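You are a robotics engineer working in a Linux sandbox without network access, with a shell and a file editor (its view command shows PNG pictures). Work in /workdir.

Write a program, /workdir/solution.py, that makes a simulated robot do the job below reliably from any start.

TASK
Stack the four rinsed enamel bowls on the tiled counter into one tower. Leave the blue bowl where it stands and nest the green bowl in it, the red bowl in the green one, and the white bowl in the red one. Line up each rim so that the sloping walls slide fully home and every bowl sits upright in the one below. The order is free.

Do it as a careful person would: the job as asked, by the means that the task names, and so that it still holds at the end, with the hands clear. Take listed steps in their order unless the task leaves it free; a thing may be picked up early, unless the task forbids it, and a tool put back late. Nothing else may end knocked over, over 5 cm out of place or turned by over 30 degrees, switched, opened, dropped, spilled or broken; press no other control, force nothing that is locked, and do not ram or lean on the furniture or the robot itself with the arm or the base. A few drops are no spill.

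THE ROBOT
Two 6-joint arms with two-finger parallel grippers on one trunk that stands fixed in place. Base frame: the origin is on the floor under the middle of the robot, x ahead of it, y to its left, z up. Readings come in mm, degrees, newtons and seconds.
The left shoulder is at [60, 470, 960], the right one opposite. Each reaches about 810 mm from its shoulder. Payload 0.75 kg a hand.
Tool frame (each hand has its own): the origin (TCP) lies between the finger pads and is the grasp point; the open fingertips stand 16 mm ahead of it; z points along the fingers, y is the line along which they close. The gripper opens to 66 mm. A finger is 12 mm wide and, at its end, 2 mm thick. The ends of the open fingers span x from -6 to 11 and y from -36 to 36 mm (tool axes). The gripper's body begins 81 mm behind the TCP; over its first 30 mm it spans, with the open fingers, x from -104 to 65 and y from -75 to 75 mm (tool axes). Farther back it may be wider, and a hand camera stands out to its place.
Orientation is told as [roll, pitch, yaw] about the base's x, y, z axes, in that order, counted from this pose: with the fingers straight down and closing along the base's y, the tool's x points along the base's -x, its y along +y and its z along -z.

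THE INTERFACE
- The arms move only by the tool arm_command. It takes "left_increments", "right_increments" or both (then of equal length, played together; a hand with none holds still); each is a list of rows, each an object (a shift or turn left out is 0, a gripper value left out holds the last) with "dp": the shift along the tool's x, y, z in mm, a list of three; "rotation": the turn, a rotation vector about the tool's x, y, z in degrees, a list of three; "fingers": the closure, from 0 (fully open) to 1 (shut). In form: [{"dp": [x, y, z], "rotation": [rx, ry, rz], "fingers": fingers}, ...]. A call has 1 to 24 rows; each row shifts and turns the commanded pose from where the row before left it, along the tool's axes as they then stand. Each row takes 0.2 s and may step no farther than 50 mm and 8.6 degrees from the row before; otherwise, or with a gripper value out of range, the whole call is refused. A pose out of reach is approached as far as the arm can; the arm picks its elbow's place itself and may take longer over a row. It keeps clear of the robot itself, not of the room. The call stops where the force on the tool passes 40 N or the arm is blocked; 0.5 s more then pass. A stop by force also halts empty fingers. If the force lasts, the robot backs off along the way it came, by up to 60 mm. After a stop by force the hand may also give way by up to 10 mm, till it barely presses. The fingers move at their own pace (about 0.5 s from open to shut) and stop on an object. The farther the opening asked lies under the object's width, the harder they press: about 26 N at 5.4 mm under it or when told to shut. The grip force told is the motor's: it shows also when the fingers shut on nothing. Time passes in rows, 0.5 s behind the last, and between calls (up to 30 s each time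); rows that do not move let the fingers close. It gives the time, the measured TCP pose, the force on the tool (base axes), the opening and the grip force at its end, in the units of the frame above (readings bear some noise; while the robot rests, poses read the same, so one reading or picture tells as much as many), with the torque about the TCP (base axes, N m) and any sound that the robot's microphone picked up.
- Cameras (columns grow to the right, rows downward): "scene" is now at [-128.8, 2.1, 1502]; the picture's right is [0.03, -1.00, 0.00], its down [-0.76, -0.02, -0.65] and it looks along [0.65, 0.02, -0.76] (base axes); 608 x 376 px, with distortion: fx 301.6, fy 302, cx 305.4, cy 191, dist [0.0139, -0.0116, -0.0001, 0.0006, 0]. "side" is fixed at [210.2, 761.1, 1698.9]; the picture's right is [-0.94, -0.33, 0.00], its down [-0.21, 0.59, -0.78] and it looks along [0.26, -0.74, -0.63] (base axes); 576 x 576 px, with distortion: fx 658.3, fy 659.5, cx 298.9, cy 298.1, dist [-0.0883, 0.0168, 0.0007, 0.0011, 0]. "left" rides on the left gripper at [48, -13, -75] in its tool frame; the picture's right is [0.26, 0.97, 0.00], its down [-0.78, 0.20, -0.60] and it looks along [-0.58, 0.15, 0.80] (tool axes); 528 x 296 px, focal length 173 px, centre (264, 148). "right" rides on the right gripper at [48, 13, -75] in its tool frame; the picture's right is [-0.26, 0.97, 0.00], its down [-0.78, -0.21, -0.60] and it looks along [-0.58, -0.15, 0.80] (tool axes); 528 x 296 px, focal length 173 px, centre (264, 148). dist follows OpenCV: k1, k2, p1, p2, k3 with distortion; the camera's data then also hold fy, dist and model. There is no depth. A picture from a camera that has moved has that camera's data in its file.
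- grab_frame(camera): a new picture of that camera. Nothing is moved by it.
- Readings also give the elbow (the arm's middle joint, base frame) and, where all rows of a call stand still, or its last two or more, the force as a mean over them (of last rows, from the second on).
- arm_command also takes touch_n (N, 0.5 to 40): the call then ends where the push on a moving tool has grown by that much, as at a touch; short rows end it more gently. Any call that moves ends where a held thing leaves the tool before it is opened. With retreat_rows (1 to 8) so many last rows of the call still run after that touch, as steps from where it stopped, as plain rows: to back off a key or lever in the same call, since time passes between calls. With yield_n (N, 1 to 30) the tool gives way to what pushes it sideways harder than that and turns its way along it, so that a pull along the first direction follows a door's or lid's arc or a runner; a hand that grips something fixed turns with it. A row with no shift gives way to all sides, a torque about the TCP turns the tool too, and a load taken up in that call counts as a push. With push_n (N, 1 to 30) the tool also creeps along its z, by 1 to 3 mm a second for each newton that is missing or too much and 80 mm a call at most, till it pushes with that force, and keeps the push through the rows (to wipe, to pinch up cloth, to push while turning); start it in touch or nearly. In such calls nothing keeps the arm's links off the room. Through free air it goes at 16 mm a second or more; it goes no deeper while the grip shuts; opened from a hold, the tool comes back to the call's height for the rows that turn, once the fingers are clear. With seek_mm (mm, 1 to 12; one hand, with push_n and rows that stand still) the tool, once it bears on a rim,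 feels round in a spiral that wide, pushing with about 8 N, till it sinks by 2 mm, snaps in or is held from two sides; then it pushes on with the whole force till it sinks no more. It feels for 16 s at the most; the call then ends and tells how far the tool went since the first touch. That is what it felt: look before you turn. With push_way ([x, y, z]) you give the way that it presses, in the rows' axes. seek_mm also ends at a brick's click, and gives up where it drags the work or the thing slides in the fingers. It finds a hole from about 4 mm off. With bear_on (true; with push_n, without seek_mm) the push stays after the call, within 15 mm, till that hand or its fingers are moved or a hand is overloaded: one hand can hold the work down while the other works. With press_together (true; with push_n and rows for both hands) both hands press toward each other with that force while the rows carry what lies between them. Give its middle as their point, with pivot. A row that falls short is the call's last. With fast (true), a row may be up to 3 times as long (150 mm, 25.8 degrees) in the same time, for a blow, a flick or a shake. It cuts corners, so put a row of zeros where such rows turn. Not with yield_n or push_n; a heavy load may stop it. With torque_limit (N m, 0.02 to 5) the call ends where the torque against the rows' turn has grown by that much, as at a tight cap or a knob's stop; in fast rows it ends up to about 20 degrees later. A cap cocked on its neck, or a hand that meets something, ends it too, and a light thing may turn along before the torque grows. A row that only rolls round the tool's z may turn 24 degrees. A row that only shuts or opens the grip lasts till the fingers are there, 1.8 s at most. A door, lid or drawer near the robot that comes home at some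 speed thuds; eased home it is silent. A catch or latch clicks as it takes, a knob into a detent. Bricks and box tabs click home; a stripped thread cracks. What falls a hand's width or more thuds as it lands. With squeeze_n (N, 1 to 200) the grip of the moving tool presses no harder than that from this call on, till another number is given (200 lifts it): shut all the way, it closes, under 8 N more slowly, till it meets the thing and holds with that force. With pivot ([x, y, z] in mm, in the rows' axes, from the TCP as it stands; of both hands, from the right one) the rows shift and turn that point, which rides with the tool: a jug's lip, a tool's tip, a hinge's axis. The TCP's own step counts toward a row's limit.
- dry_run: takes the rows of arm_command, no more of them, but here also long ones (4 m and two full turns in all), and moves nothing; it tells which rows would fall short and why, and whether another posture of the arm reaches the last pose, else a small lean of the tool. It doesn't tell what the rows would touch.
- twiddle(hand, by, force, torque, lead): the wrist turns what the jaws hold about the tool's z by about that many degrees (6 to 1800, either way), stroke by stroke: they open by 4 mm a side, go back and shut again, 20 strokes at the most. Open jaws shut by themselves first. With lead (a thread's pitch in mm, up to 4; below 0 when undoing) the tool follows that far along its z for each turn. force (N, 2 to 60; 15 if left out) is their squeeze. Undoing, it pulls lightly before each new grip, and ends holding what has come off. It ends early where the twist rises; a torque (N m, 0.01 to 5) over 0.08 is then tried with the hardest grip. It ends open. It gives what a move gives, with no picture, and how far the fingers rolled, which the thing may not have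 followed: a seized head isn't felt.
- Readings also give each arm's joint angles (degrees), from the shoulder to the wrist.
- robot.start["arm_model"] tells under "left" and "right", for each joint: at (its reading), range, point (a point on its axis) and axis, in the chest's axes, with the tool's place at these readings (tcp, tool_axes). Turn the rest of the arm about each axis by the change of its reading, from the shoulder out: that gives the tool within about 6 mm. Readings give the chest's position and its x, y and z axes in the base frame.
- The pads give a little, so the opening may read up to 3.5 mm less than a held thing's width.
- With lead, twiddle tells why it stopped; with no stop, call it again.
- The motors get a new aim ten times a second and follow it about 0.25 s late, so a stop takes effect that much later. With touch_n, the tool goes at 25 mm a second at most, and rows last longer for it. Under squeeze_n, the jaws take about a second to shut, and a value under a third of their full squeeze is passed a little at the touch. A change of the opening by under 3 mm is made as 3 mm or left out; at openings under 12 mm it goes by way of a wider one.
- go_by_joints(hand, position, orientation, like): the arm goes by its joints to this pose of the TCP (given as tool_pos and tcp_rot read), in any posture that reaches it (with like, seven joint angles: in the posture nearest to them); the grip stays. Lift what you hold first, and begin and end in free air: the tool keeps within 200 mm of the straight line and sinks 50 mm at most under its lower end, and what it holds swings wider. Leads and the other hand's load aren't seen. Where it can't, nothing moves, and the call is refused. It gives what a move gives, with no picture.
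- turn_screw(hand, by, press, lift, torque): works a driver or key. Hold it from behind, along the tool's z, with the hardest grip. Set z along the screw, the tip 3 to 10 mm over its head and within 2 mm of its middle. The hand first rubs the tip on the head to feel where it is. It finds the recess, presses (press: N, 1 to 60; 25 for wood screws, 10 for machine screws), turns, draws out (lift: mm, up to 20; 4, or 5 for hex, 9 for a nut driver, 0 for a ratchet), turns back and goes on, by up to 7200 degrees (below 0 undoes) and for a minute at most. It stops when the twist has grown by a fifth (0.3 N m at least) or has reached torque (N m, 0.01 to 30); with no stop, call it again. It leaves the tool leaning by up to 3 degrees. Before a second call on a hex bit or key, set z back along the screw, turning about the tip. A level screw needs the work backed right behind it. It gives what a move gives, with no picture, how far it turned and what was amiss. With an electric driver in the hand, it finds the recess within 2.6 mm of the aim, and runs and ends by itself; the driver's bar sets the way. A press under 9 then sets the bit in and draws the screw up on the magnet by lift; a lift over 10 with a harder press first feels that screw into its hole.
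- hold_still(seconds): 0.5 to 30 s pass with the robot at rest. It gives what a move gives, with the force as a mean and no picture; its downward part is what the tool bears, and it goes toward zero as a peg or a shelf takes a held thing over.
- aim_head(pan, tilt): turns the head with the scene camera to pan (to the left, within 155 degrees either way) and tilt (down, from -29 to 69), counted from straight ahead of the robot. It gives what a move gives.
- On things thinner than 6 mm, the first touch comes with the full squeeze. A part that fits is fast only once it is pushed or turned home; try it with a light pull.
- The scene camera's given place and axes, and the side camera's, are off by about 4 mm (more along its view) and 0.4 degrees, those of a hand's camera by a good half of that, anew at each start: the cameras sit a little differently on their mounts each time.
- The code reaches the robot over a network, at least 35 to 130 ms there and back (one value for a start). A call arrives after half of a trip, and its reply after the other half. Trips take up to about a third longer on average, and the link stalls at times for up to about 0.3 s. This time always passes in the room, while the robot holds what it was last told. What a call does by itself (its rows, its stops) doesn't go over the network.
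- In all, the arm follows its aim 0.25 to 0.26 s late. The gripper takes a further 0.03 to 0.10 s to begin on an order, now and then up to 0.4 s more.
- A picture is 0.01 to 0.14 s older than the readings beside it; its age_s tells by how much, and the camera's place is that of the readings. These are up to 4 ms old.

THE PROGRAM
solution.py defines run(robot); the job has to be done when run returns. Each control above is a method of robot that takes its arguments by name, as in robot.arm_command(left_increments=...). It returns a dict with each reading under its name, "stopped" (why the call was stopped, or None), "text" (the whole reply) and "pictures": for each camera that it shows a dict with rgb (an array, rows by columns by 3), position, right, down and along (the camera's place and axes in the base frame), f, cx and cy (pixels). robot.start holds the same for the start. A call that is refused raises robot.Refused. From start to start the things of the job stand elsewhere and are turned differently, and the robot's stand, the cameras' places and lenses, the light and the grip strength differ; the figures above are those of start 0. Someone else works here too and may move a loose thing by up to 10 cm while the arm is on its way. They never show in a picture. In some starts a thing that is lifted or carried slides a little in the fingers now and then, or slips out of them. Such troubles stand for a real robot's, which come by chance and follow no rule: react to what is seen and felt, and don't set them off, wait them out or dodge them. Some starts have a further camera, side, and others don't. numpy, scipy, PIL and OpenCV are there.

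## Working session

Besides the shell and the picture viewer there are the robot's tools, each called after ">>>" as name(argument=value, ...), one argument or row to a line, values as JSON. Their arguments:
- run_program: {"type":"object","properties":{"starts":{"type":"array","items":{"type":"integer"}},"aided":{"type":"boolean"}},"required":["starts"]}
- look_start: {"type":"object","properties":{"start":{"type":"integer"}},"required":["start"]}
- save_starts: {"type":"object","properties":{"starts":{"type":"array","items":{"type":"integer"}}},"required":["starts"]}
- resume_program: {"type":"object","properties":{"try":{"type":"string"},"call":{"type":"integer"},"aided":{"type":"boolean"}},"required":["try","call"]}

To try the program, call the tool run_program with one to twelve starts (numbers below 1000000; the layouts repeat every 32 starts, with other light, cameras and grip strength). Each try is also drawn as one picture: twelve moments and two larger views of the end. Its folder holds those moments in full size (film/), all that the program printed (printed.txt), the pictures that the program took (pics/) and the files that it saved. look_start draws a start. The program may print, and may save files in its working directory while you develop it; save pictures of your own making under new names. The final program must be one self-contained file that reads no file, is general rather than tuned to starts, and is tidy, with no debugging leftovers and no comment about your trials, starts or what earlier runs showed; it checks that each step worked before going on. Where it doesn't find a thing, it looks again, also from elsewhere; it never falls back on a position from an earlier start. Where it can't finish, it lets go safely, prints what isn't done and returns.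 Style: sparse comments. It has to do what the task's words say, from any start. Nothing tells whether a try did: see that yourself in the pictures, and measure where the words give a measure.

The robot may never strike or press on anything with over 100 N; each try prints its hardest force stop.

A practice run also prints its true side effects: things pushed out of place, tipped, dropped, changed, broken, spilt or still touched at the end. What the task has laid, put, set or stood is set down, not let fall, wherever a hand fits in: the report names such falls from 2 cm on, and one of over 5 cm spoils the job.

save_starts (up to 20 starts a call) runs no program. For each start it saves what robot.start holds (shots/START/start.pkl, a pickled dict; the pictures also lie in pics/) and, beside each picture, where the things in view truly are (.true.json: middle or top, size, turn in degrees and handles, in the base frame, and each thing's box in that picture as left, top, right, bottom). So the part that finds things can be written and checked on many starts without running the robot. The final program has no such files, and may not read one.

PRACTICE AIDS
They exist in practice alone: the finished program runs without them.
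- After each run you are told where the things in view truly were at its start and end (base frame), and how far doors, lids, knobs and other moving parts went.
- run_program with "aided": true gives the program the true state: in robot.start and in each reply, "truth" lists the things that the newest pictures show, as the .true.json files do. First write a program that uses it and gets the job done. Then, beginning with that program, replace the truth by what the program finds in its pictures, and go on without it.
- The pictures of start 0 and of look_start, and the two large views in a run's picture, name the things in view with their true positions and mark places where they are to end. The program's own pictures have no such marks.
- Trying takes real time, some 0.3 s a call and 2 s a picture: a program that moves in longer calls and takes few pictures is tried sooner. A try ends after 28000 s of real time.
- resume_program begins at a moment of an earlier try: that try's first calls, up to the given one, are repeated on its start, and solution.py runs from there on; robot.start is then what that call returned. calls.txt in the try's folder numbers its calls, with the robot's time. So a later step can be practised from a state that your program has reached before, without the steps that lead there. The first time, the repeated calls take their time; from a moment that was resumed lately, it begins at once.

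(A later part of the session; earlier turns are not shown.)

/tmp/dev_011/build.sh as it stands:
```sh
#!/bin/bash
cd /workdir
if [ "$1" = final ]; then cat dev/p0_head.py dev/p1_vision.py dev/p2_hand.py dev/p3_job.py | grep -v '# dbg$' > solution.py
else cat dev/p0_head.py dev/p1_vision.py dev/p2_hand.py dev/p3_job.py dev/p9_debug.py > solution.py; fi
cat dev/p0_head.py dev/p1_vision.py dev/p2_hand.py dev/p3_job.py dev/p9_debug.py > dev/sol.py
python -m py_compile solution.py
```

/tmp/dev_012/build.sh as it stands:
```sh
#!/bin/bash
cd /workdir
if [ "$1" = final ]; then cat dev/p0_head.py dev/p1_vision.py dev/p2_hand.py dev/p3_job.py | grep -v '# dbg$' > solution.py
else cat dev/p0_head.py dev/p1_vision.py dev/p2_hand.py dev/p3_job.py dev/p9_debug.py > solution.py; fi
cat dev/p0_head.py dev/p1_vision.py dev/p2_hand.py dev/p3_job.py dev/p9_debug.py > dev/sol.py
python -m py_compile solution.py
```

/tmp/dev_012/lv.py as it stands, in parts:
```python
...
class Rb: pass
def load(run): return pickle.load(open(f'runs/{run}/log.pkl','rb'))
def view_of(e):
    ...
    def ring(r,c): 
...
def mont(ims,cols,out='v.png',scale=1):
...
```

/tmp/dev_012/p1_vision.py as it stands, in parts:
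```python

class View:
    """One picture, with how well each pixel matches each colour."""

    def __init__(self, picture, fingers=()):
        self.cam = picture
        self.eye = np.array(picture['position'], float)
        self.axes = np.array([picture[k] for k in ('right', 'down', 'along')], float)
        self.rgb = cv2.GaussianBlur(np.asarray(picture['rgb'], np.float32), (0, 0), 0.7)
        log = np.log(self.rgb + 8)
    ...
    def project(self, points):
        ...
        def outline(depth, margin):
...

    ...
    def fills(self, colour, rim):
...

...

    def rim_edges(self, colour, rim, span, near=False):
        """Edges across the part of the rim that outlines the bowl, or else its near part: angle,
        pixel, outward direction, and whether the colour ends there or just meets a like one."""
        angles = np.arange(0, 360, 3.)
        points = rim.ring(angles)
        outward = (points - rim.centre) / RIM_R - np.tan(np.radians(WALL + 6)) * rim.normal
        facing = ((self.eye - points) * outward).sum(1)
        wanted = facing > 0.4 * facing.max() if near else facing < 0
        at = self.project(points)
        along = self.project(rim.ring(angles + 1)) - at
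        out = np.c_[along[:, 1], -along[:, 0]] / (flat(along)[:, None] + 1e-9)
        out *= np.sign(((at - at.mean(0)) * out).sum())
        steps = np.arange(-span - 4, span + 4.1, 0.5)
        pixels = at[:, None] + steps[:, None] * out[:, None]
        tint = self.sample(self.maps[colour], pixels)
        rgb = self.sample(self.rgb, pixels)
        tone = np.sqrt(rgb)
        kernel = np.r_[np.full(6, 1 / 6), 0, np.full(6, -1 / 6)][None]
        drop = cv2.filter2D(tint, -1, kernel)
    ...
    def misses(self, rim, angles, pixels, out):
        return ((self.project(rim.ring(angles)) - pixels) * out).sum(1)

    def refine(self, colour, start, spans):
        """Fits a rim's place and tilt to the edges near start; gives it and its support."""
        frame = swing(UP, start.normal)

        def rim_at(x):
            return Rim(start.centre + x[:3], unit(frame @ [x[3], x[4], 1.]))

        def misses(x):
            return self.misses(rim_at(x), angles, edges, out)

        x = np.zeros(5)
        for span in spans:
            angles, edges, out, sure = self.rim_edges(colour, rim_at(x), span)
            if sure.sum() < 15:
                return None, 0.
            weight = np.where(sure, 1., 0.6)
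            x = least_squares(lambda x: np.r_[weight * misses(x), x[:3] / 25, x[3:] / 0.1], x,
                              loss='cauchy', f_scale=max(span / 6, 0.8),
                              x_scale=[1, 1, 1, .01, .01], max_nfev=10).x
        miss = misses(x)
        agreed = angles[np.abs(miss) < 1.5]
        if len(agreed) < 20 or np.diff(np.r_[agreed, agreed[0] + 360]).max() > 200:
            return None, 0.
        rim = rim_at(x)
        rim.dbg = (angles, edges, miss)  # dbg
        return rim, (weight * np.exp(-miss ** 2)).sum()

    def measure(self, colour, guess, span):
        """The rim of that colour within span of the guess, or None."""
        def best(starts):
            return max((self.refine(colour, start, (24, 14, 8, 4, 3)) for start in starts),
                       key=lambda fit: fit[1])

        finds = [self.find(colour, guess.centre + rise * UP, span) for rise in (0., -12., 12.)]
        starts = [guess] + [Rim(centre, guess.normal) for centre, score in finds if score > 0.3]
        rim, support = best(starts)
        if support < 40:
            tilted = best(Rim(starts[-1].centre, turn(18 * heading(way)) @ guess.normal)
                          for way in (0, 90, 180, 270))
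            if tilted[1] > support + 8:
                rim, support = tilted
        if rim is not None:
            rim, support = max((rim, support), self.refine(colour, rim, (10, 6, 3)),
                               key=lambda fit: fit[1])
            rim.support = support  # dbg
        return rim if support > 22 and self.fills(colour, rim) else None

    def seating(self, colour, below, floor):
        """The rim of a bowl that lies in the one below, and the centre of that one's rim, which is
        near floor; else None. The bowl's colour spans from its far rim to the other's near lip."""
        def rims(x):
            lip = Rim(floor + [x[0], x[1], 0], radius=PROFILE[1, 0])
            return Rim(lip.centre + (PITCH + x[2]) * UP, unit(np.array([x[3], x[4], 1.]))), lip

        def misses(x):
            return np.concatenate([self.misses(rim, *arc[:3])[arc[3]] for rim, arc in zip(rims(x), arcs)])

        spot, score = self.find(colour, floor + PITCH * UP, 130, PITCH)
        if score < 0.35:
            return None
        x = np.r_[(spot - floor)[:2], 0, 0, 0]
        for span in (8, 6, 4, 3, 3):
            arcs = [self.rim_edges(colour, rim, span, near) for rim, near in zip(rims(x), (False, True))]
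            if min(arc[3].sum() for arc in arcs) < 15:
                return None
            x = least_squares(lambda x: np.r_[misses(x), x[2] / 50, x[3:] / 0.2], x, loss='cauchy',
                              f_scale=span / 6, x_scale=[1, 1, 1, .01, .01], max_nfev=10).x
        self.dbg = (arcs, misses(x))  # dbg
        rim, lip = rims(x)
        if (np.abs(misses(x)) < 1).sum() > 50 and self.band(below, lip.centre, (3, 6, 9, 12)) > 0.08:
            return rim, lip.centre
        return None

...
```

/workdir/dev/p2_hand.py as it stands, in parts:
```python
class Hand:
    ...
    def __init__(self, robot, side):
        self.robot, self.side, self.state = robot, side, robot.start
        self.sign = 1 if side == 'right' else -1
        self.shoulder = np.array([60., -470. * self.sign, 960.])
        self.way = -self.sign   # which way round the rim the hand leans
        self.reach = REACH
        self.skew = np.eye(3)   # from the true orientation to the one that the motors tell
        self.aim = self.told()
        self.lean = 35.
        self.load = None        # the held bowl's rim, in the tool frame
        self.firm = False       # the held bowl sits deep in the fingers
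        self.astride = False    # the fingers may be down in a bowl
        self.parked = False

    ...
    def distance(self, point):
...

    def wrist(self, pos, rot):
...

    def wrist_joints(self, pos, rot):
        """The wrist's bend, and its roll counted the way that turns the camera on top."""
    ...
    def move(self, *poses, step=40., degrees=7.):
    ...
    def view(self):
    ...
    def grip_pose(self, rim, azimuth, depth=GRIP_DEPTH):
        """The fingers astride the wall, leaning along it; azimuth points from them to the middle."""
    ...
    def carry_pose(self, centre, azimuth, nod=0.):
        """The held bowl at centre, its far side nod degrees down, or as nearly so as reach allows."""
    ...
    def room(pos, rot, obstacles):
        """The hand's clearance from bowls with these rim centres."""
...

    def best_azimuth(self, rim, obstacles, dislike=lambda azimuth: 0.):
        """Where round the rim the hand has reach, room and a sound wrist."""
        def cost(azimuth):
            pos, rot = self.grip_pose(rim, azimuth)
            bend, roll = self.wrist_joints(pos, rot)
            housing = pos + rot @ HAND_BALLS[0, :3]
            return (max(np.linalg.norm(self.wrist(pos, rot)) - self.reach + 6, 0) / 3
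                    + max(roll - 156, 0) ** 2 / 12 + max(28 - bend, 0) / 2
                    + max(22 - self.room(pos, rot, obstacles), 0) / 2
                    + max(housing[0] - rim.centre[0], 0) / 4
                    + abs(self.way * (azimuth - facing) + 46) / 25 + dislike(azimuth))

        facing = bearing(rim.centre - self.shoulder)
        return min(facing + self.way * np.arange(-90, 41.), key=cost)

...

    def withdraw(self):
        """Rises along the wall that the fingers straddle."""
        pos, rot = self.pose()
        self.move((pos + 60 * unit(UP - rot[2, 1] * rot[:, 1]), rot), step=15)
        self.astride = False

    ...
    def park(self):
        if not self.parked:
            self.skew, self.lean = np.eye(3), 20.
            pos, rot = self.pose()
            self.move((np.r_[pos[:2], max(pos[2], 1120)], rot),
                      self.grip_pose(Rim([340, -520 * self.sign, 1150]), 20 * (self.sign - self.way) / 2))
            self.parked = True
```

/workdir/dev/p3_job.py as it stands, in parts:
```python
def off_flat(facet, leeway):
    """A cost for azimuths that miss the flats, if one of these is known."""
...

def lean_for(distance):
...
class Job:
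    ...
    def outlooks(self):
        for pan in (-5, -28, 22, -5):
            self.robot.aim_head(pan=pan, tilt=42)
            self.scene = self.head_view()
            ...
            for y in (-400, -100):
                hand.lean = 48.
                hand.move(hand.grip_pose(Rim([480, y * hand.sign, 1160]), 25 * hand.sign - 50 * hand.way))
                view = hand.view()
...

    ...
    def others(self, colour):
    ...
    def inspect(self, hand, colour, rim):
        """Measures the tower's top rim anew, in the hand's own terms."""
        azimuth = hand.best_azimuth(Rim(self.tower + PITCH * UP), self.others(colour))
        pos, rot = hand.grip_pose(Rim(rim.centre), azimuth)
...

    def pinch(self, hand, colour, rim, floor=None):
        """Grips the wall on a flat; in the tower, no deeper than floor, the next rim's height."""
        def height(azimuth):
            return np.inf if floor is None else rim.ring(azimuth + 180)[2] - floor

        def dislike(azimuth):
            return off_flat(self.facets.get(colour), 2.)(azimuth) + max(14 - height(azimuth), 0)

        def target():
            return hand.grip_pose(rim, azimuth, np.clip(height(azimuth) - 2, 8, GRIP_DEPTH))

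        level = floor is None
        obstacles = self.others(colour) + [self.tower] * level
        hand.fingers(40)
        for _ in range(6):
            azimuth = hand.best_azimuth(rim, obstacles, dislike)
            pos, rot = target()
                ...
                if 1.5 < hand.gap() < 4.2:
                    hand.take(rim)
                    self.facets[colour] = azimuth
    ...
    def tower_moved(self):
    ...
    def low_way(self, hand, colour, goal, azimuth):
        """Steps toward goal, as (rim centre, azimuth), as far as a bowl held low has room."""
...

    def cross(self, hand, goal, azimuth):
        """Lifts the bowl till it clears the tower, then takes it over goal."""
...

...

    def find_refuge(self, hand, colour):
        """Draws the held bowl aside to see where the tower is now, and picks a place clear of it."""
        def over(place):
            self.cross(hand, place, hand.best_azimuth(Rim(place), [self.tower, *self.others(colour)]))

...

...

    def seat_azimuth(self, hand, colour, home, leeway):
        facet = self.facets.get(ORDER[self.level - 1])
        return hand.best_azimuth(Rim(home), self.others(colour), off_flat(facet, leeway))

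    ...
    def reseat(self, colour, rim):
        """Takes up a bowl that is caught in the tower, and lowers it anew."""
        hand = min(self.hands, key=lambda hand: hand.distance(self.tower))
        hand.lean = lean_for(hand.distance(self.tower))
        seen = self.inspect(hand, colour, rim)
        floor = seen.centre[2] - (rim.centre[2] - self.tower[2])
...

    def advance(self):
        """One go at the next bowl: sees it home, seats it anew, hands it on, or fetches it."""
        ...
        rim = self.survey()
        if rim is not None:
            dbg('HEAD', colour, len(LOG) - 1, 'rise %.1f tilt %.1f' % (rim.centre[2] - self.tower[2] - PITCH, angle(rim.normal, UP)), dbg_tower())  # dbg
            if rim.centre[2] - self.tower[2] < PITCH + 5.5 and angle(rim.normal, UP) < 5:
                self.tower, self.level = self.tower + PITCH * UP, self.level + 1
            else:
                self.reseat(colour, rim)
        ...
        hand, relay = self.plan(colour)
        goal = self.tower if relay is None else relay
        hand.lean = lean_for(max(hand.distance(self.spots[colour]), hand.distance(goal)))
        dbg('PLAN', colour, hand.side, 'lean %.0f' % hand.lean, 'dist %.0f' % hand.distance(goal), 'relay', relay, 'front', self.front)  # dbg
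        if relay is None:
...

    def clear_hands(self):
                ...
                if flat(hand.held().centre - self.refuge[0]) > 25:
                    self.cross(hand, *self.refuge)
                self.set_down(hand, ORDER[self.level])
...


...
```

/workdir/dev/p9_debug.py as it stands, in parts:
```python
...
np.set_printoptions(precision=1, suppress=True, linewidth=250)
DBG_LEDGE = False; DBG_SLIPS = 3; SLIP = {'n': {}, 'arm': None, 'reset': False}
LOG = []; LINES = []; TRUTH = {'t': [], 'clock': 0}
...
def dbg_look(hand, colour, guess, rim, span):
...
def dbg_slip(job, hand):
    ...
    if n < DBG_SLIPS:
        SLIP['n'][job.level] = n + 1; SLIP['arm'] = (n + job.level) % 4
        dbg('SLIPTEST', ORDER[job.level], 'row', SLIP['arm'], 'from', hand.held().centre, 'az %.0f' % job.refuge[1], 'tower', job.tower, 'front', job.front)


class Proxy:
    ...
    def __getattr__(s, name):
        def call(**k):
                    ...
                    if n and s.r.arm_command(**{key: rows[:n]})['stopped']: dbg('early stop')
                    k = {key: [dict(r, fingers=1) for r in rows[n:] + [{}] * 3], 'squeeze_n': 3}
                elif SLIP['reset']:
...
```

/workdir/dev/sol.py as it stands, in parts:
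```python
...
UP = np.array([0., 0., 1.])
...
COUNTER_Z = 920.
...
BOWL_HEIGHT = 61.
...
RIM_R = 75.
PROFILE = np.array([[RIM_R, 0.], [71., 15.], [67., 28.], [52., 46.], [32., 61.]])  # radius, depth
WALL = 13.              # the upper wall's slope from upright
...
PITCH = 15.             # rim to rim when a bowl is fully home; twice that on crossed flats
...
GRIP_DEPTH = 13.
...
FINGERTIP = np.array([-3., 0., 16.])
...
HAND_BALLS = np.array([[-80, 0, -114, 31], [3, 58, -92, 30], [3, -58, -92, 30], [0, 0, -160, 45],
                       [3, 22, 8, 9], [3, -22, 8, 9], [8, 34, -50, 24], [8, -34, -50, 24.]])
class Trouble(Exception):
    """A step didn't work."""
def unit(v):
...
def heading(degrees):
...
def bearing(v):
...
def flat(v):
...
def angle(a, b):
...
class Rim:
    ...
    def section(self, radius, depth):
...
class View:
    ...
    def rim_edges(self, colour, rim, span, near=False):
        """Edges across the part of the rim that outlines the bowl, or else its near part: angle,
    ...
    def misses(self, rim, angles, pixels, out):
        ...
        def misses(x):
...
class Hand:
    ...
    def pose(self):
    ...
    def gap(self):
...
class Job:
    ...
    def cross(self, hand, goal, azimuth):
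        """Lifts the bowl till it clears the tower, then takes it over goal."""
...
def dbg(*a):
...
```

```bash
cd /workdir && cat > dev/t_hess.py <<'EOF'
import sys,glob; sys.path.insert(0,'dev')
from lv import *
for run,i in (('013_start3',3),('013_start3',6),('013_start3',32),('012_start4',8)):
    e=load(run)[i]; v,h=view_of(e); r=Rim(*e['rim']); pos,rot=h.pose()
    a,ed,out,sure=v.rim_edges(e['colour'],r,3)
    inward=unit((r.centre-pos)*[1,1,0]); tang=np.cross(UP,inward); tang*=np.sign(tang@rot[:,2])
    B=np.array([inward,tang,UP])
    def m(x): return v.misses(Rim(r.centre+x[:3]@B,unit(r.normal+np.radians(x[3:])@B[:2])),a,ed,out)
    J=np.array([m(np.eye(5)[k]*.1)-m(np.zeros(5)) for k in range(5)]).T*10
    w,V=np.linalg.eigh(J.T@J)
    print(run,i,len(a),'sigma',np.round(1/np.sqrt(w),2).tolist(),'weak',np.round(V[:,0],2).tolist(),np.round(V[:,1],2).tolist())
    print('   res',np.round(m(np.zeros(5))[::2],1).tolist())
EOF
python dev/t_hess.py
```

```text
013_start3 3 93 sigma [0.25, 0.2, 0.11, 0.09, 0.08] weak [0.23, 0.22, -0.68, -0.65, -0.1] [-0.2, 0.63, 0.14, -0.11, 0.72]
   res [1.4, 1.4, 0.5, -0.1, 0.2, -0.6, -0.1, -0.3, -0.8, -0.7, -0.3, -0.8, 0.3, 0.2, 0.4, -0.0, 0.3, 0.3, -0.5, -0.9, 1.8, -1.1, -0.2, -0.3, 0.6, -0.4, 0.5, 0.2, 0.5, 0.6, 0.7, 0.3, -0.0, -0.1, -0.6, -0.3, -0.7, -0.1, -0.2, -0.0, -0.2, -0.1, -0.1, 0.4, 0.5, 1.1, 2.0]
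013_start3 6 57 sigma [1.44, 0.44, 0.19, 0.12, 0.07] weak [0.33, 0.56, -0.68, -0.3, -0.16] [0.27, 0.54, 0.37, 0.11, 0.7]
   res [1.1, 1.1, 1.1, -0.1, 1.1, -0.3, -0.1, -0.2, 0.1, -0.1, -0.1, 0.0, 0.4, 0.1, -0.3, 0.3, 0.1, 0.1, 0.5, 0.0, 0.4, -0.3, 0.4, -0.4, -0.3, -0.4, -0.3, -0.2, 0.5]
013_start3 32 58 sigma [1.31, 0.42, 0.19, 0.12, 0.07] weak [0.33, 0.58, -0.66, -0.3, -0.16] [0.27, 0.54, 0.38, 0.13, 0.69]
   res [0.7, 0.4, 0.5, 0.1, 0.3, -0.4, -0.3, -1.6, -0.3, -0.4, -0.4, -0.5, -1.0, -0.6, 0.0, -0.8, 0.8, 1.0, 0.7, -1.2, 0.1, -0.9, -0.2, 0.4, 0.2, 0.4, 0.4, 0.6, 0.5]
012_start4 8 80 sigma [0.35, 0.2, 0.14, 0.06, 0.04] weak [0.08, 0.77, -0.26, -0.24, 0.52] [-0.38, -0.23, -0.52, -0.7, -0.19]
   res [-0.7, -1.2, 0.4, -0.0, 0.3, -0.2, 0.3, -0.2, 0.2, -0.1, 0.4, 0.4, 0.3, 0.9, -0.7, -0.9, -0.3, -0.7, -0.1, -0.6, 0.5, -0.0, 0.6, 0.1, 0.4, 0.1, 1.7, -0.4, -0.4, -2.0, -0.1, 0.3, 0.2, 0.4, 0.1, -0.2, 0.0, -0.1, 0.1, -0.6]
```

```bash
cd /workdir && cat > dev/t_cons.py <<'EOF'
import sys,glob; sys.path.insert(0,'dev')
from lv import *
from multiprocessing import Pool
def one(run):
    L=load(run); out=[]; line=[]; last=None; D=[]
    for i,e in enumerate(L):
        if 'guess' not in e or e['rim'] is None: continue
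        v,h=view_of(e); pos,rot=h.pose(); g=Rim(*e['guess'])
        if e['span']!=25:
            if line: out.append(' '.join(line))
            line=[]; last=None; pre=e; continue
        if h.gap()>4.2: continue
        if last is not None: g=Rim(pos+rot@last.centre,rot@last.normal)
        r=v.measure(e['colour'],g,25)
        if r is None: line.append('%d:NONE'%i); continue
        last=Rim(rot.T@(r.centre-pos),rot.T@r.normal)
        tip=pos+rot@FINGERTIP-r.centre; t=unit(np.cross(r.normal,rot[:,1])); t*=np.sign(t@rot[:,2])
        line.append('%d%s(%.0f,%.0f,%.0f)'%(i,e['colour'][0],tip@t,-tip@r.normal,abs(last.centre[1])))
    out.append(' '.join(line)); return run,out
with Pool(2) as P:
    for run,out in P.map(one,[p.split('/')[1] for a in sys.argv[1:] for p in sorted(glob.glob(f'runs/{a}*/log.pkl'))]): print(run,' | '.join(out))
EOF
python dev/t_cons.py 013; python - <<'EOF'
s=open('/workdir/dev/p1_vision.py').read()
s=s.replace('''    def rim_edges(''','''    def outline(self, rim, angles):
        """Pixels of the rim, or of the wall just under it where that shows from outside."""
        lip, wall = rim.ring(angles), rim.section(*PROFILE[1]).ring(angles)
        outward = (lip - rim.centre) / RIM_R - np.tan(np.radians(WALL + 2)) * rim.normal
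        shows = (((self.eye - lip) * outward).sum(1) > 0) & (rim.radius == RIM_R)
        return self.project(np.where(shows[:, None], wall, lip))

    def rim_edges(''')
s=s.replace("np.tan(np.radians(WALL + 6))","np.tan(np.radians(WALL + MARG))")
s=s.replace('''        at = self.project(points)
        along = self.project(rim.ring(angles + 1)) - at
''','''        at = self.outline(rim, angles)
        along = self.project(rim.ring(angles + 1)) - self.project(points)
''')
s=s.replace("return ((self.project(rim.ring(angles)) - pixels) * out).sum(1)","return ((self.outline(rim, angles) - pixels) * out).sum(1)")
s+="\nimport os; MARG=float(os.environ.get('MARG',6))\n"
open('/workdir/dev/p1_vision.py','w').write(s)
EOF
dev/build.sh; for m in 0 6 12; do echo $m; MARG=$m python dev/t_cons.py 013; done
```

```text
013_start2 5g(13,16,66) 7g(10,9,69) | 13g(5,14,67) 17g(4,14,67) | 22g(5,14,67) 23g(5,14,67) | 29r(3,9,69) 31r(7,12,67) 34r(3,5,70) | 39w(2,19,67) 41w(-4,10,68) | 47w(4,15,67) 51w(5,17,67)
013_start3 4g(-0,8,70) 6g(6,15,68) 9g(6,12,69) | 19r(13,12,66) 21r(14,16,67) 24r(9,5,69) | 30w(-4,9,72) 32w(5,14,67) | 
0
013_start2 5g(13,15,66) 7g(10,9,69) | 13g(6,14,67) 17g(4,14,67) | 22g(2,12,68) 23g(8,16,66) | 29r(3,9,69) 31r(3,7,69) 34r(9,11,67) | 39w(-3,13,70) 41w(-1,15,66) | 47w(3,14,68) 51w(4,15,67)
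013_start3 4g(2,10,70) 6g(-22,-4,80) 9g(8,14,68) | 19r(12,11,67) 21r(15,16,66) 24r(10,7,68) | 30w(5,15,68) 32w(3,13,68) | 
6
013_start2 5g(13,15,66) 7g(9,8,69) | 13g(4,12,68) 17g(1,12,68) | 22g(4,13,68) 23g(4,12,68) | 29r(2,9,69) 31r(6,10,68) 34r(2,4,70) | 39w(2,19,67) 41w(5,23,64) | 47w(3,15,68) 51w(4,15,67)
013_start3 4g(-4,4,72) 6g(4,14,69) 9g(6,12,68) | 19r(13,13,66) 21r(14,15,67) 24r(7,3,69) | 30w(5,15,68) 32w(6,16,67) | 
12
013_start2 5g(13,15,66) 7g(9,8,69) | 13g(4,12,68) 17g(1,12,68) | 22g(2,11,69) 23g(4,12,68) | 29r(1,7,70) 31r(1,5,70) 34r(2,4,70) | 39w(2,19,67) 41w(-1,15,67) | 47w(3,15,68) 51w(4,15,67)
013_start3 4g(4,13,69) 6g(-1,10,71) 9g(6,12,68) | 19r(13,12,66) 21r(14,15,67) 24r(7,3,69) | 30w(4,15,68) 32w(2,12,68) | 
```

```bash
cd /workdir && cat > dev/t_zoom.py <<'EOF'
import sys; sys.path.insert(0,'dev')
from lv import *
ims=[]
for a in sys.argv[1:]:
    run,i=a.split(':'); e=load(run)[int(i)]; v,h=view_of(e); r=v.measure(e['colour'],Rim(*e['guess']),25)
    P=v.project(r.ring(np.arange(0,360,4.))); x0=int(P[:,0].mean())-100; y0=max(int(P[:,1].min())-12,0); S=3
    im=cv2.resize(np.array(e['pic']['rgb'])[y0:y0+190,x0:x0+200],None,fx=S,fy=S,interpolation=cv2.INTER_CUBIC)
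    f=lambda p:tuple(int(x) for x in (p-[x0,y0]+.5)*S-.5)
    for p in P: cv2.circle(im,f(p),1,(255,0,255),-1)
    for p,m in zip(r.dbg[1],r.dbg[2]): cv2.circle(im,f(p),2,(0,255,0) if abs(m)<0.7 else (255,0,0),-1)
    ims.append(im)
mont(ims,3)
EOF
MARG=6 python dev/t_zoom.py 013_start2:41 013_start2:29 013_start3:4
```

```text
(no output)
```

View /workdir/v.png

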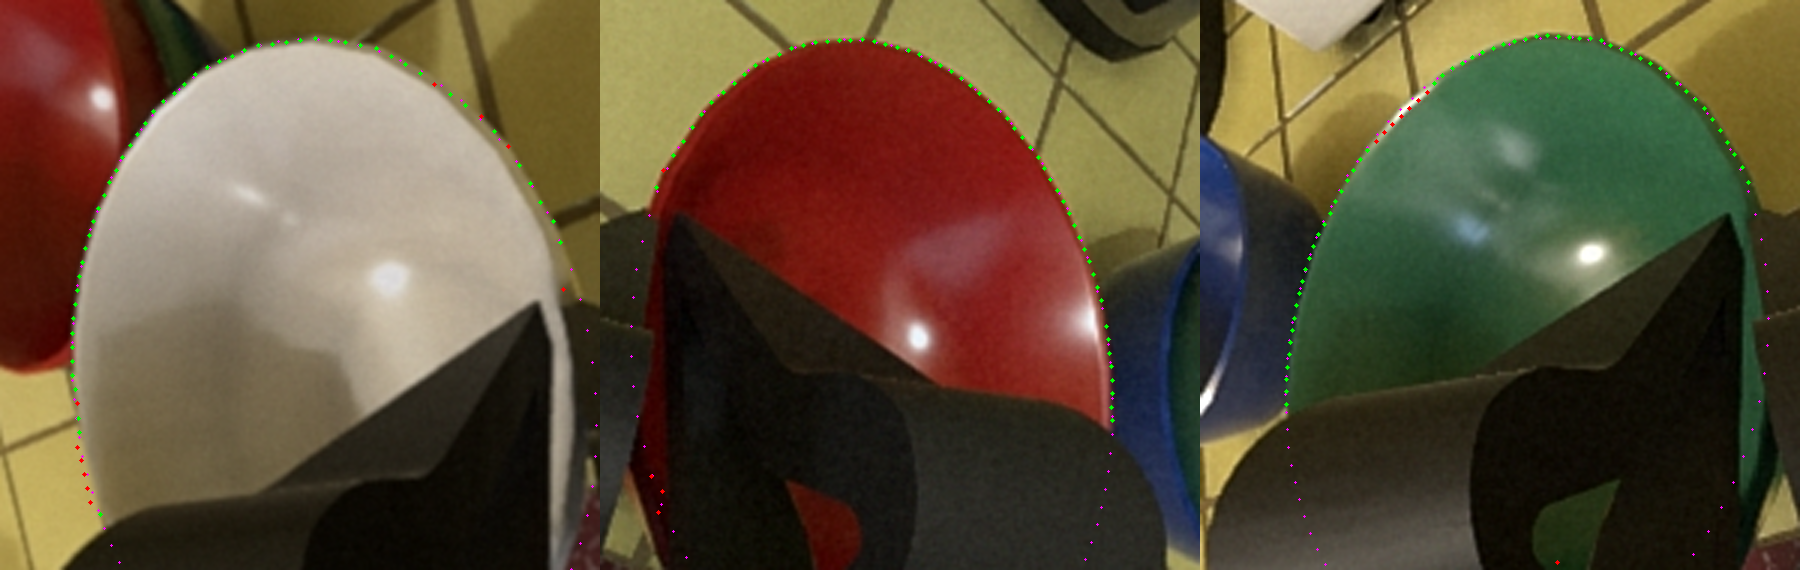

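```bash
cd /workdir && awk '$2>135 && $2<143' runs/013_start3/calls.txt; python - <<'EOF'
s=open('dev/p1_vision.py').read()
s=s.replace("\nimport os; MARG=float(os.environ.get('MARG',6))\n","").replace("WALL + MARG","WALL + 6")
s=s.replace('''    def refine(self, colour, start, spans):
        """Fits a rim's place and tilt to the edges near start; gives it and its support."""''','''    def refine(self, colour, start, spans, tie):
        """Fits a rim's place and tilt to the edges near start; gives it and its support."""''')
s=s.replace('''            x = least_squares(lambda x: np.r_[weight * misses(x), x[:3] / 25, x[3:] / 0.1], x,
                              loss='cauchy', f_scale=max(span / 6, 0.8),
                              x_scale=[1, 1, 1, .01, .01], max_nfev=10).x
''','''            x = fit(lambda x: np.r_[weight * misses(x), x[:3] / 25, x[3:] / 0.1,
                                    np.full(40, tie(rim_at(x)) / 3)], x, max(span / 6, 0.8))
''')
s=s.replace('''    def measure(self, colour, guess, span):
        """The rim of that colour within span of the guess, or None."""
        def best(starts):
            return max((self.refine(colour, start, (24, 14, 8, 4, 3)) for start in starts),
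                       key=lambda fit: fit[1])
''','''    def measure(self, colour, guess, span, tie=lambda rim: 0.):
        """The rim of that colour within span of the guess, or None; tie(rim) is held near zero."""
        def best(starts):
            return max((self.refine(colour, start, (24, 14, 8, 4, 3), tie) for start in starts),
                       key=lambda found: found[1])
''')
s=s.replace('''        if rim is not None:
            rim, support = max((rim, support), self.refine(colour, rim, (10, 6, 3)),
                               key=lambda fit: fit[1])
            rim.support = support  # dbg
''','''        rim, support = max((rim, support), *(self.refine(colour, start, (10, 6, 3), tie)
                                             for start in (guess, rim) if start),
                           key=lambda found: found[1])
        if rim: rim.support = support  # dbg
''')
s=s.replace('''            x = least_squares(lambda x: np.r_[misses(x), x[2] / 50, x[3:] / 0.2], x, loss='cauchy',
                              f_scale=span / 6, x_scale=[1, 1, 1, .01, .01], max_nfev=10).x
''','''            x = fit(lambda x: np.r_[misses(x), x[2] / 50, x[3:] / 0.2], x, span / 6)
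''')
s=s.replace('''class View:''','''def fit(misses, x, noise):
    """A robust fit of three shifts and two slopes."""
    return least_squares(misses, x, loss='cauchy', f_scale=noise, x_scale=[1, 1, 1, .01, .01], max_nfev=10).x


class View:''')
open('dev/p1_vision.py','w').write(s)

s=open('dev/p2_hand.py').read()
s=s.replace("""        self.firm = False       # the held bowl sits deep in the fingers
""","""        self.firm = False       # the held bowl sits deep in the fingers
        self.lifted = False     # the held bowl has been measured since it was gripped
""")
a=s.index('    def best_azimuth('); b=s.index('    def withdraw(')
s=s[:a]+'''    def best_grip(self, rim, obstacles, dislike=lambda azimuth: 0.):
        """Where round the rim the hand has reach, room and a sound wrist: cost and azimuth.
        A bowl that slips rolls toward the fingers, so these had better be beside it than in front."""
        def cost(azimuth):
            pos, rot = self.grip_pose(rim, azimuth)
            bend, roll = self.wrist_joints(pos, rot)
            housing = pos + rot @ HAND_BALLS[0, :3]
            return (max(np.linalg.norm(self.wrist(pos, rot)) - self.reach + 6, 0) / 2
                    + max(roll - 150, 0) ** 2 / 12 + max(28 - bend, 0) / 2
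                    + max(22 - self.room(pos, rot, obstacles), 0) / 2
                    + max(housing[0] - rim.centre[0], 0) / 4
                    + abs(self.way * (azimuth - facing) + 46) / 25 + 2.5 * heading(azimuth)[0] ** 2
                    + dislike(azimuth))

        facing = bearing(rim.centre - self.shoulder)
        return min((cost(azimuth), azimuth) for azimuth in facing + self.way * np.arange(-90, 41., 2))

    def take(self, rim, lifted):
        pos, rot = self.pose()
        self.load, self.lifted = Rim(rot.T @ (rim.centre - pos), rot.T @ rim.normal), lifted
        self.firm = (self.load.centre - FINGERTIP) @ self.load.normal > 7 and self.gap() < 5

    def held(self):
        pos, rot = self.pose()
        return Rim(pos + rot @ self.load.centre, rot @ self.load.normal)

    def check_load(self, colour):
        """Measures how the bowl hangs in the fingers, and gives its rim. Only half of that shows,
        so the fit keeps the grip's depth at first, and from then on the plane of the pads."""
        def kept(rim):
            return rim.centre @ rot[:, 1] if self.lifted else (rim.centre - pos - rot @ FINGERTIP) @ rim.normal

        if self.gap() < 1.5:
            raise Trouble(f'the {colour} bowl slipped out')
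        guess, view, (pos, rot) = self.held(), self.view(), self.pose()
        rim = view.measure(colour, guess, 25, lambda rim: (kept(rim) - kept(guess)) * (self.gap() < 4.5))
        dbg_look(self, colour, guess, rim, 25)  # dbg
        if rim is None:
            self.firm = self.firm and self.gap() < 4.5 and view.fills(colour, guess)
        elif np.linalg.norm(rim.centre - guess.centre) > 40 or angle(rim.normal, guess.normal) > 15:
            self.firm = False
        else:
            self.take(rim, True)
        return rim or guess

'''+s[b:]
s=s.replace("""            self.skew, self.lean = np.eye(3), 20.
""","""            self.skew, self.lean, self.way = np.eye(3), 20., -self.sign
""").replace("20 * (self.sign - self.way) / 2))","20 * self.sign))")
open('dev/p2_hand.py','w').write(s)

s=open('dev/p3_job.py').read()
s=s.replace("25 * hand.sign - 50 * hand.way","75 * hand.sign")
import re
s=s.replace("azimuth = hand.best_azimuth(Rim(self.tower + PITCH * UP), self.others(colour))","azimuth = hand.best_grip(Rim(self.tower + PITCH * UP), self.others(colour))[1]")
s=s.replace("azimuth = hand.best_azimuth(rim, obstacles, dislike)","azimuth = hand.best_grip(rim, obstacles, self.grip_dislike(colour, rim, floor))[1]")
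s=s.replace("hand.best_azimuth(Rim(place), [self.tower, *self.others(colour)])","self.counter_azimuth(hand, colour, place)")
s=s.replace("return hand.best_azimuth(Rim(home), self.others(colour), off_flat(facet, leeway))","return hand.best_grip(Rim(home), self.others(colour), off_flat(facet, leeway))[1]")
s=s.replace('''    def seat_azimuth(''','''    def counter_azimuth(self, hand, colour, place):
        return hand.best_grip(Rim(place), [self.tower, *self.others(colour)])[1]

    def seat_azimuth(''')
s=s.replace('''    def pinch(self, hand, colour, rim, floor=None):
        """Grips the wall on a flat; in the tower, no deeper than floor, the next rim's height."""
        def height(azimuth):
            return np.inf if floor is None else rim.ring(azimuth + 180)[2] - floor

        def dislike(azimuth):
            return off_flat(self.facets.get(colour), 2.)(azimuth) + max(14 - height(azimuth), 0)

        def target():
            return hand.grip_pose(rim, azimuth, np.clip(height(azimuth) - 2, 8, GRIP_DEPTH))

        level = floor is None
''','''    def grip_dislike(self, colour, rim, floor):
        """A cost for grips off the flats, or where too little wall stands above floor."""
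        return lambda azimuth: (off_flat(self.facets.get(colour), 2.)(azimuth)
                                + max(floor + 16 - rim.ring(azimuth + 180)[2], 0))

    def pinch(self, hand, colour, rim, floor=COUNTER_Z):
        """Grips the wall on a flat; in the tower, no deeper than floor, the next rim's height."""
        def target():
            return hand.grip_pose(rim, azimuth, np.clip(rim.ring(azimuth + 180)[2] - floor - 2, 8, GRIP_DEPTH))

        level = floor == COUNTER_Z
''')
s=s.replace("hand.take(rim)","hand.take(rim, False)")
s=s.replace('''        hand = min(self.hands, key=lambda hand: hand.distance(self.tower))
        hand.lean = lean_for(hand.distance(self.tower))
        seen =''','''        def cost(choice):
            hand, hand.way, hand.lean = choice
            return (hand.best_grip(rim, self.others(colour), self.grip_dislike(colour, rim, self.tower[2]))[0]
                    + hand.best_grip(Rim(self.tower + PITCH * UP), self.others(colour))[0] + hand.lean / 20)

        hand, hand.way, hand.lean = min(((hand, way, lean) for hand in self.hands for way in (1, -1)
                                         for lean in (35, 45, 52)), key=cost)
        dbg('RESEAT', hand.side, hand.way, hand.lean)  # dbg
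        seen =''')
s=s.replace('''    def advance(self):''','''    def advance(self):''')
s=s.replace('''        goal = self.tower if relay is None else relay
        hand.lean = lean_for(max(hand.distance(self.spots[colour]), hand.distance(goal)))
''','''        goal = self.tower if relay is None else relay
        hand.way, hand.lean = -hand.sign, lean_for(max(hand.distance(self.spots[colour]), hand.distance(goal)))
''')
s=s.replace("hand.lean = 48.\n","hand.way, hand.lean = -hand.sign, 48.\n")
a=s.index('    def cross('); b=s.index('    def find_refuge(')
s=s[:a]+'''    def rise(self, hand):
        """Lifts the held bowl till it clears the tower; gives the height to ask for from there on."""
        start, height = hand.held().centre, self.tower[2] + BOWL_HEIGHT + 42
        if start[2] < height - 15:
            dbg_slip(self, hand)  # dbg
            hand.move(hand.carry_pose(np.r_[start[:2], height], self.refuge[1]), step=35)
            height += np.clip(height - 10 - hand.held().centre[2], 0, 25)
        return height

    def cross(self, hand, goal, azimuth, height):
        hand.move(hand.carry_pose(np.r_[goal[:2], height], azimuth), step=35)
        self.refuge = goal, azimuth

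    def carry(self, hand, colour, goal, azimuth):
        """Brings the bowl over goal, low for as long as it can be, so that a slip is a short fall."""
        def check_grip():
            hand.check_load(colour)
            if not hand.firm:
                raise Trouble(f'the {colour} bowl slid in the fingers')

        def move_low(way):
            hand.move(*(hand.carry_pose(place + 45 * UP, turned) for place, turned in way), step=24)
            self.refuge = way[-1]
            check_grip()

        move_low([self.refuge])
        if self.tower_moved():
            raise Trouble('the tower was moved')
        way = self.low_way(hand, colour, goal, azimuth)
        if way:
            move_low(way)
        if flat(goal - self.refuge[0]) > 5:
            height = self.rise(hand)
            check_grip()
            self.cross(hand, goal, azimuth, height)
            hand.check_load(colour)
        if self.tower_moved():
            self.find_refuge(hand, colour)
            raise Trouble('the tower was moved')

'''+s[b:]
s=s.replace("self.cross(hand, place, self.counter_azimuth(hand, colour, place))","self.cross(hand, place, self.counter_azimuth(hand, colour, place), self.rise(hand))")
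s=s.replace("self.cross(hand, *self.refuge)","self.cross(hand, *self.refuge, self.rise(hand))")
open('dev/p3_job.py','w').write(s)
s=open('dev/p9_debug.py').read()
s=s.replace("DBG_SLIPS = 3","DBG_SLIPS = 0").replace("'squeeze_n': 3","'squeeze_n': 1.5").replace("(n + job.level) % 4","1 + (n + job.level) % 2")
open('dev/p9_debug.py','w').write(s)
s=open('dev/t_cons.py').read()
s=s.replace("        r=v.measure(e['colour'],g,25)\n","""        kept=(lambda rim: rim.centre@rot[:,1]) if last is not None else (lambda rim:(rim.centre-pos-rot@FINGERTIP)@rim.normal)
        r=v.measure(e['colour'],g,25,lambda rim:kept(rim)-kept(g))
""")
open('dev/t_cons.py','w').write(s)
EOF
grep -n best_azimuth dev/p*.py; dev/build.sh; python dev/t_cons.py 013 012_start1 012_start6
```

```text
111 135.3 s arm_command
112 135.4 s grab_frame
113 136.3 s arm_command
114 142.0 s arm_command
013_start2 5g(13,14,66) 7g(13,15,67) | 13g(6,15,67) 17g(3,14,67) | 22g(6,16,67) 23g(6,14,67) | 29r(6,13,68) 31r(7,12,67) 34r(9,11,67) | 39w(-3,14,70) 41w(-9,5,70) | 47w(5,16,67) 51w(4,16,67)
013_start3 4g(5,13,69) 6g(4,14,69) 9g(5,11,69) | 19r(13,13,66) 21r(14,16,67) 24r(11,8,68) | 30w(4,15,68) 32w(4,14,68) | 
012_start1 8g(-5,14,70) 10g(-6,13,70) 12g(-6,13,70) | 19r(-6,13,69) 21r(-7,11,69) | 26r(10,15,69) 28r(10,15,70) 30r(11,15,70) | 36w(11,13,70) 38w(11,13,69) 39w(11,14,70) 41w(12,14,70)
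012_start13 3g(-4,14,70) 5g(-5,14,70) | 17g(12,15,69) 19g(12,16,68) 21g(12,16,68) | 26g(8,14,67) 27g(8,15,67) | 33r(13,15,67) 35r(13,15,67) 36r(13,14,67) 38r(14,14,67) | 45w(-2,13,69) 47w(-3,13,70) | 59w(9,14,68) 61w(9,14,67) 63w(10,14,67)
012_start14 6g(8,15,67) 8g(9,14,67) 10g(10,15,67) | 16r(-12,15,69) 18r(-13,15,69) 19r(-14,13,69) 21r(-13,13,69) | 27w(6,12,67) | 33w(-2,13,67) 35w(-3,4,66) | 40w(2,14,67) | 48w(-4,15,68) 50w(-3,15,69) 52w(-4,16,69)
012_start6 5g(-3,16,65) 7g(-4,16,65) | 13g(12,14,67) 15g(13,16,68) 17g(10,15,68) | 27r(10,14,69) 29r(9,15,69) 30r(9,13,69) 32r(10,13,69) | 39w(-2,16,65) 41w(-3,7,65) | 56w(11,14,68) 58w(13,16,68) 60w(11,15,68)
```

```bash
cd /workdir && ls dev && wc -l dev/p*.py && cat dev/build.sh && cat dev/p0_head.py
```

```text
base.py
build.sh
crops.py
cs.py
e1.py
e2.py
e3.py
e4.py
e5.py
e6.py
fr.py
ik.py
lg.py
lv.py
mont.py
nt.sh
p0_head.py
p1_vision.py
p2_hand.py
p3_job.py
p9_debug.py
reach.py
show.py
sol.py
t_anchor.py
t_blue.py
t_blue2.py
t_cons.py
t_head.py
t_hess.py
t_lean.py
t_moved.py
t_reg.py
t_seat.py
t_stripe.py
t_survey.py
t_why.py
t_zoom.py
vt.py
vt2.py
x1.py
   93 dev/p0_head.py
  234 dev/p1_vision.py
  225 dev/p2_hand.py
  353 dev/p3_job.py
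   81 dev/p9_debug.py
  986 total
#!/bin/bash
cd /workdir
if [ "$1" = final ]; then cat dev/p0_head.py dev/p1_vision.py dev/p2_hand.py dev/p3_job.py | grep -v '# dbg$' > solution.py
else cat dev/p0_head.py dev/p1_vision.py dev/p2_hand.py dev/p3_job.py dev/p9_debug.py > solution.py; fi
cat dev/p0_head.py dev/p1_vision.py dev/p2_hand.py dev/p3_job.py dev/p9_debug.py > dev/sol.py
python -m py_compile solution.py
"""Nests the green, red and white bowls in the blue one.

The head camera finds the bowls. A leaning hand, its camera on top, pinches a bowl's wall and
measures rims from close by: where to grip, how the bowl hangs, and how deep it has sunk.
"""
import cv2
import numpy as np
from scipy.optimize import least_squares
from scipy.spatial.transform import Rotation

UP = np.array([0., 0., 1.])
ORDER = ('blue', 'green', 'red', 'white')
HUE = {'blue': (-1, 0, 1), 'green': (-1, 1, 0), 'red': (1, -1, 0), 'white': (0, 0, 1)}   # weights of r, g, b

COUNTER_Z = 920.
APRON = 100.            # height of the counter's tiled front
BOWL_HEIGHT = 61.
RIM_Z = COUNTER_Z + BOWL_HEIGHT
RIM_R = 75.
PROFILE = np.array([[RIM_R, 0.], [71., 15.], [67., 28.], [52., 46.], [32., 61.]])  # radius, depth
WALL = 13.              # the upper wall's slope from upright
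FACET = 40.             # the wall has a flat every so many degrees; nested flats must line up
PITCH = 15.             # rim to rim when a bowl is fully home; twice that on crossed flats
LANE = 200.             # so far behind the counter's front a carried bowl clears the appliances

GRIP_R = 68.8
GRIP_DEPTH = 13.
REACH = 570.            # shoulder to wrist
FAR = 722.              # shoulder to a level bowl in the hand
FINGERTIP = np.array([-3., 0., 16.])
FINGER = np.array([[-5, -1, 20], [10, -1, 20], [-5, 3, 20], [10, 3, 20], [-18, -1, -75],
                   [32, -1, -60], [32, -1, -42], [31, 26, -42], [25, 30, -75], [-18, 30, -75.]])
HAND_BALLS = np.array([[-80, 0, -114, 31], [3, 58, -92, 30], [3, -58, -92, 30], [0, 0, -160, 45],
                       [3, 22, 8, 9], [3, -22, 8, 9], [8, 34, -50, 24], [8, -34, -50, 24.]])


class Trouble(Exception):
    """A step didn't work."""


def unit(v):
    return v / np.linalg.norm(v)


def heading(degrees):
    a = np.radians(degrees)
    return np.stack([np.cos(a), np.sin(a), 0. * a], -1)


def bearing(v):
    return np.degrees(np.arctan2(v[1], v[0]))


def flat(v):
    return np.hypot(v[..., 0], v[..., 1])


def wrap(a, period=360.):
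    return (a + period / 2) % period - period / 2


def ramp(x, low, high):
    return np.clip((x - low) / (high - low), 0, 1)


def turn(degrees):
    return Rotation.from_rotvec(np.radians(degrees)).as_matrix()


def turn_of(matrix):
    return np.degrees(Rotation.from_matrix(matrix).as_rotvec())


def angle(a, b):
    return np.degrees(np.arctan2(np.linalg.norm(np.cross(a, b)), a @ b))


def swing(a, b):
    """The shortest turn that takes direction a to b."""
    axis = np.cross(a, b)
    return turn(axis / (np.linalg.norm(axis) + 1e-12) * angle(a, b))


class Rim:
    def __init__(self, centre, normal=UP, radius=RIM_R):
        self.centre, self.normal, self.radius = np.array(centre, float), np.array(normal, float), radius

    def ring(self, angles):
        return self.centre + self.radius * heading(angles) @ swing(UP, self.normal).T

    def section(self, radius, depth):
        return Rim(self.centre - depth * self.normal, self.normal, radius)
```

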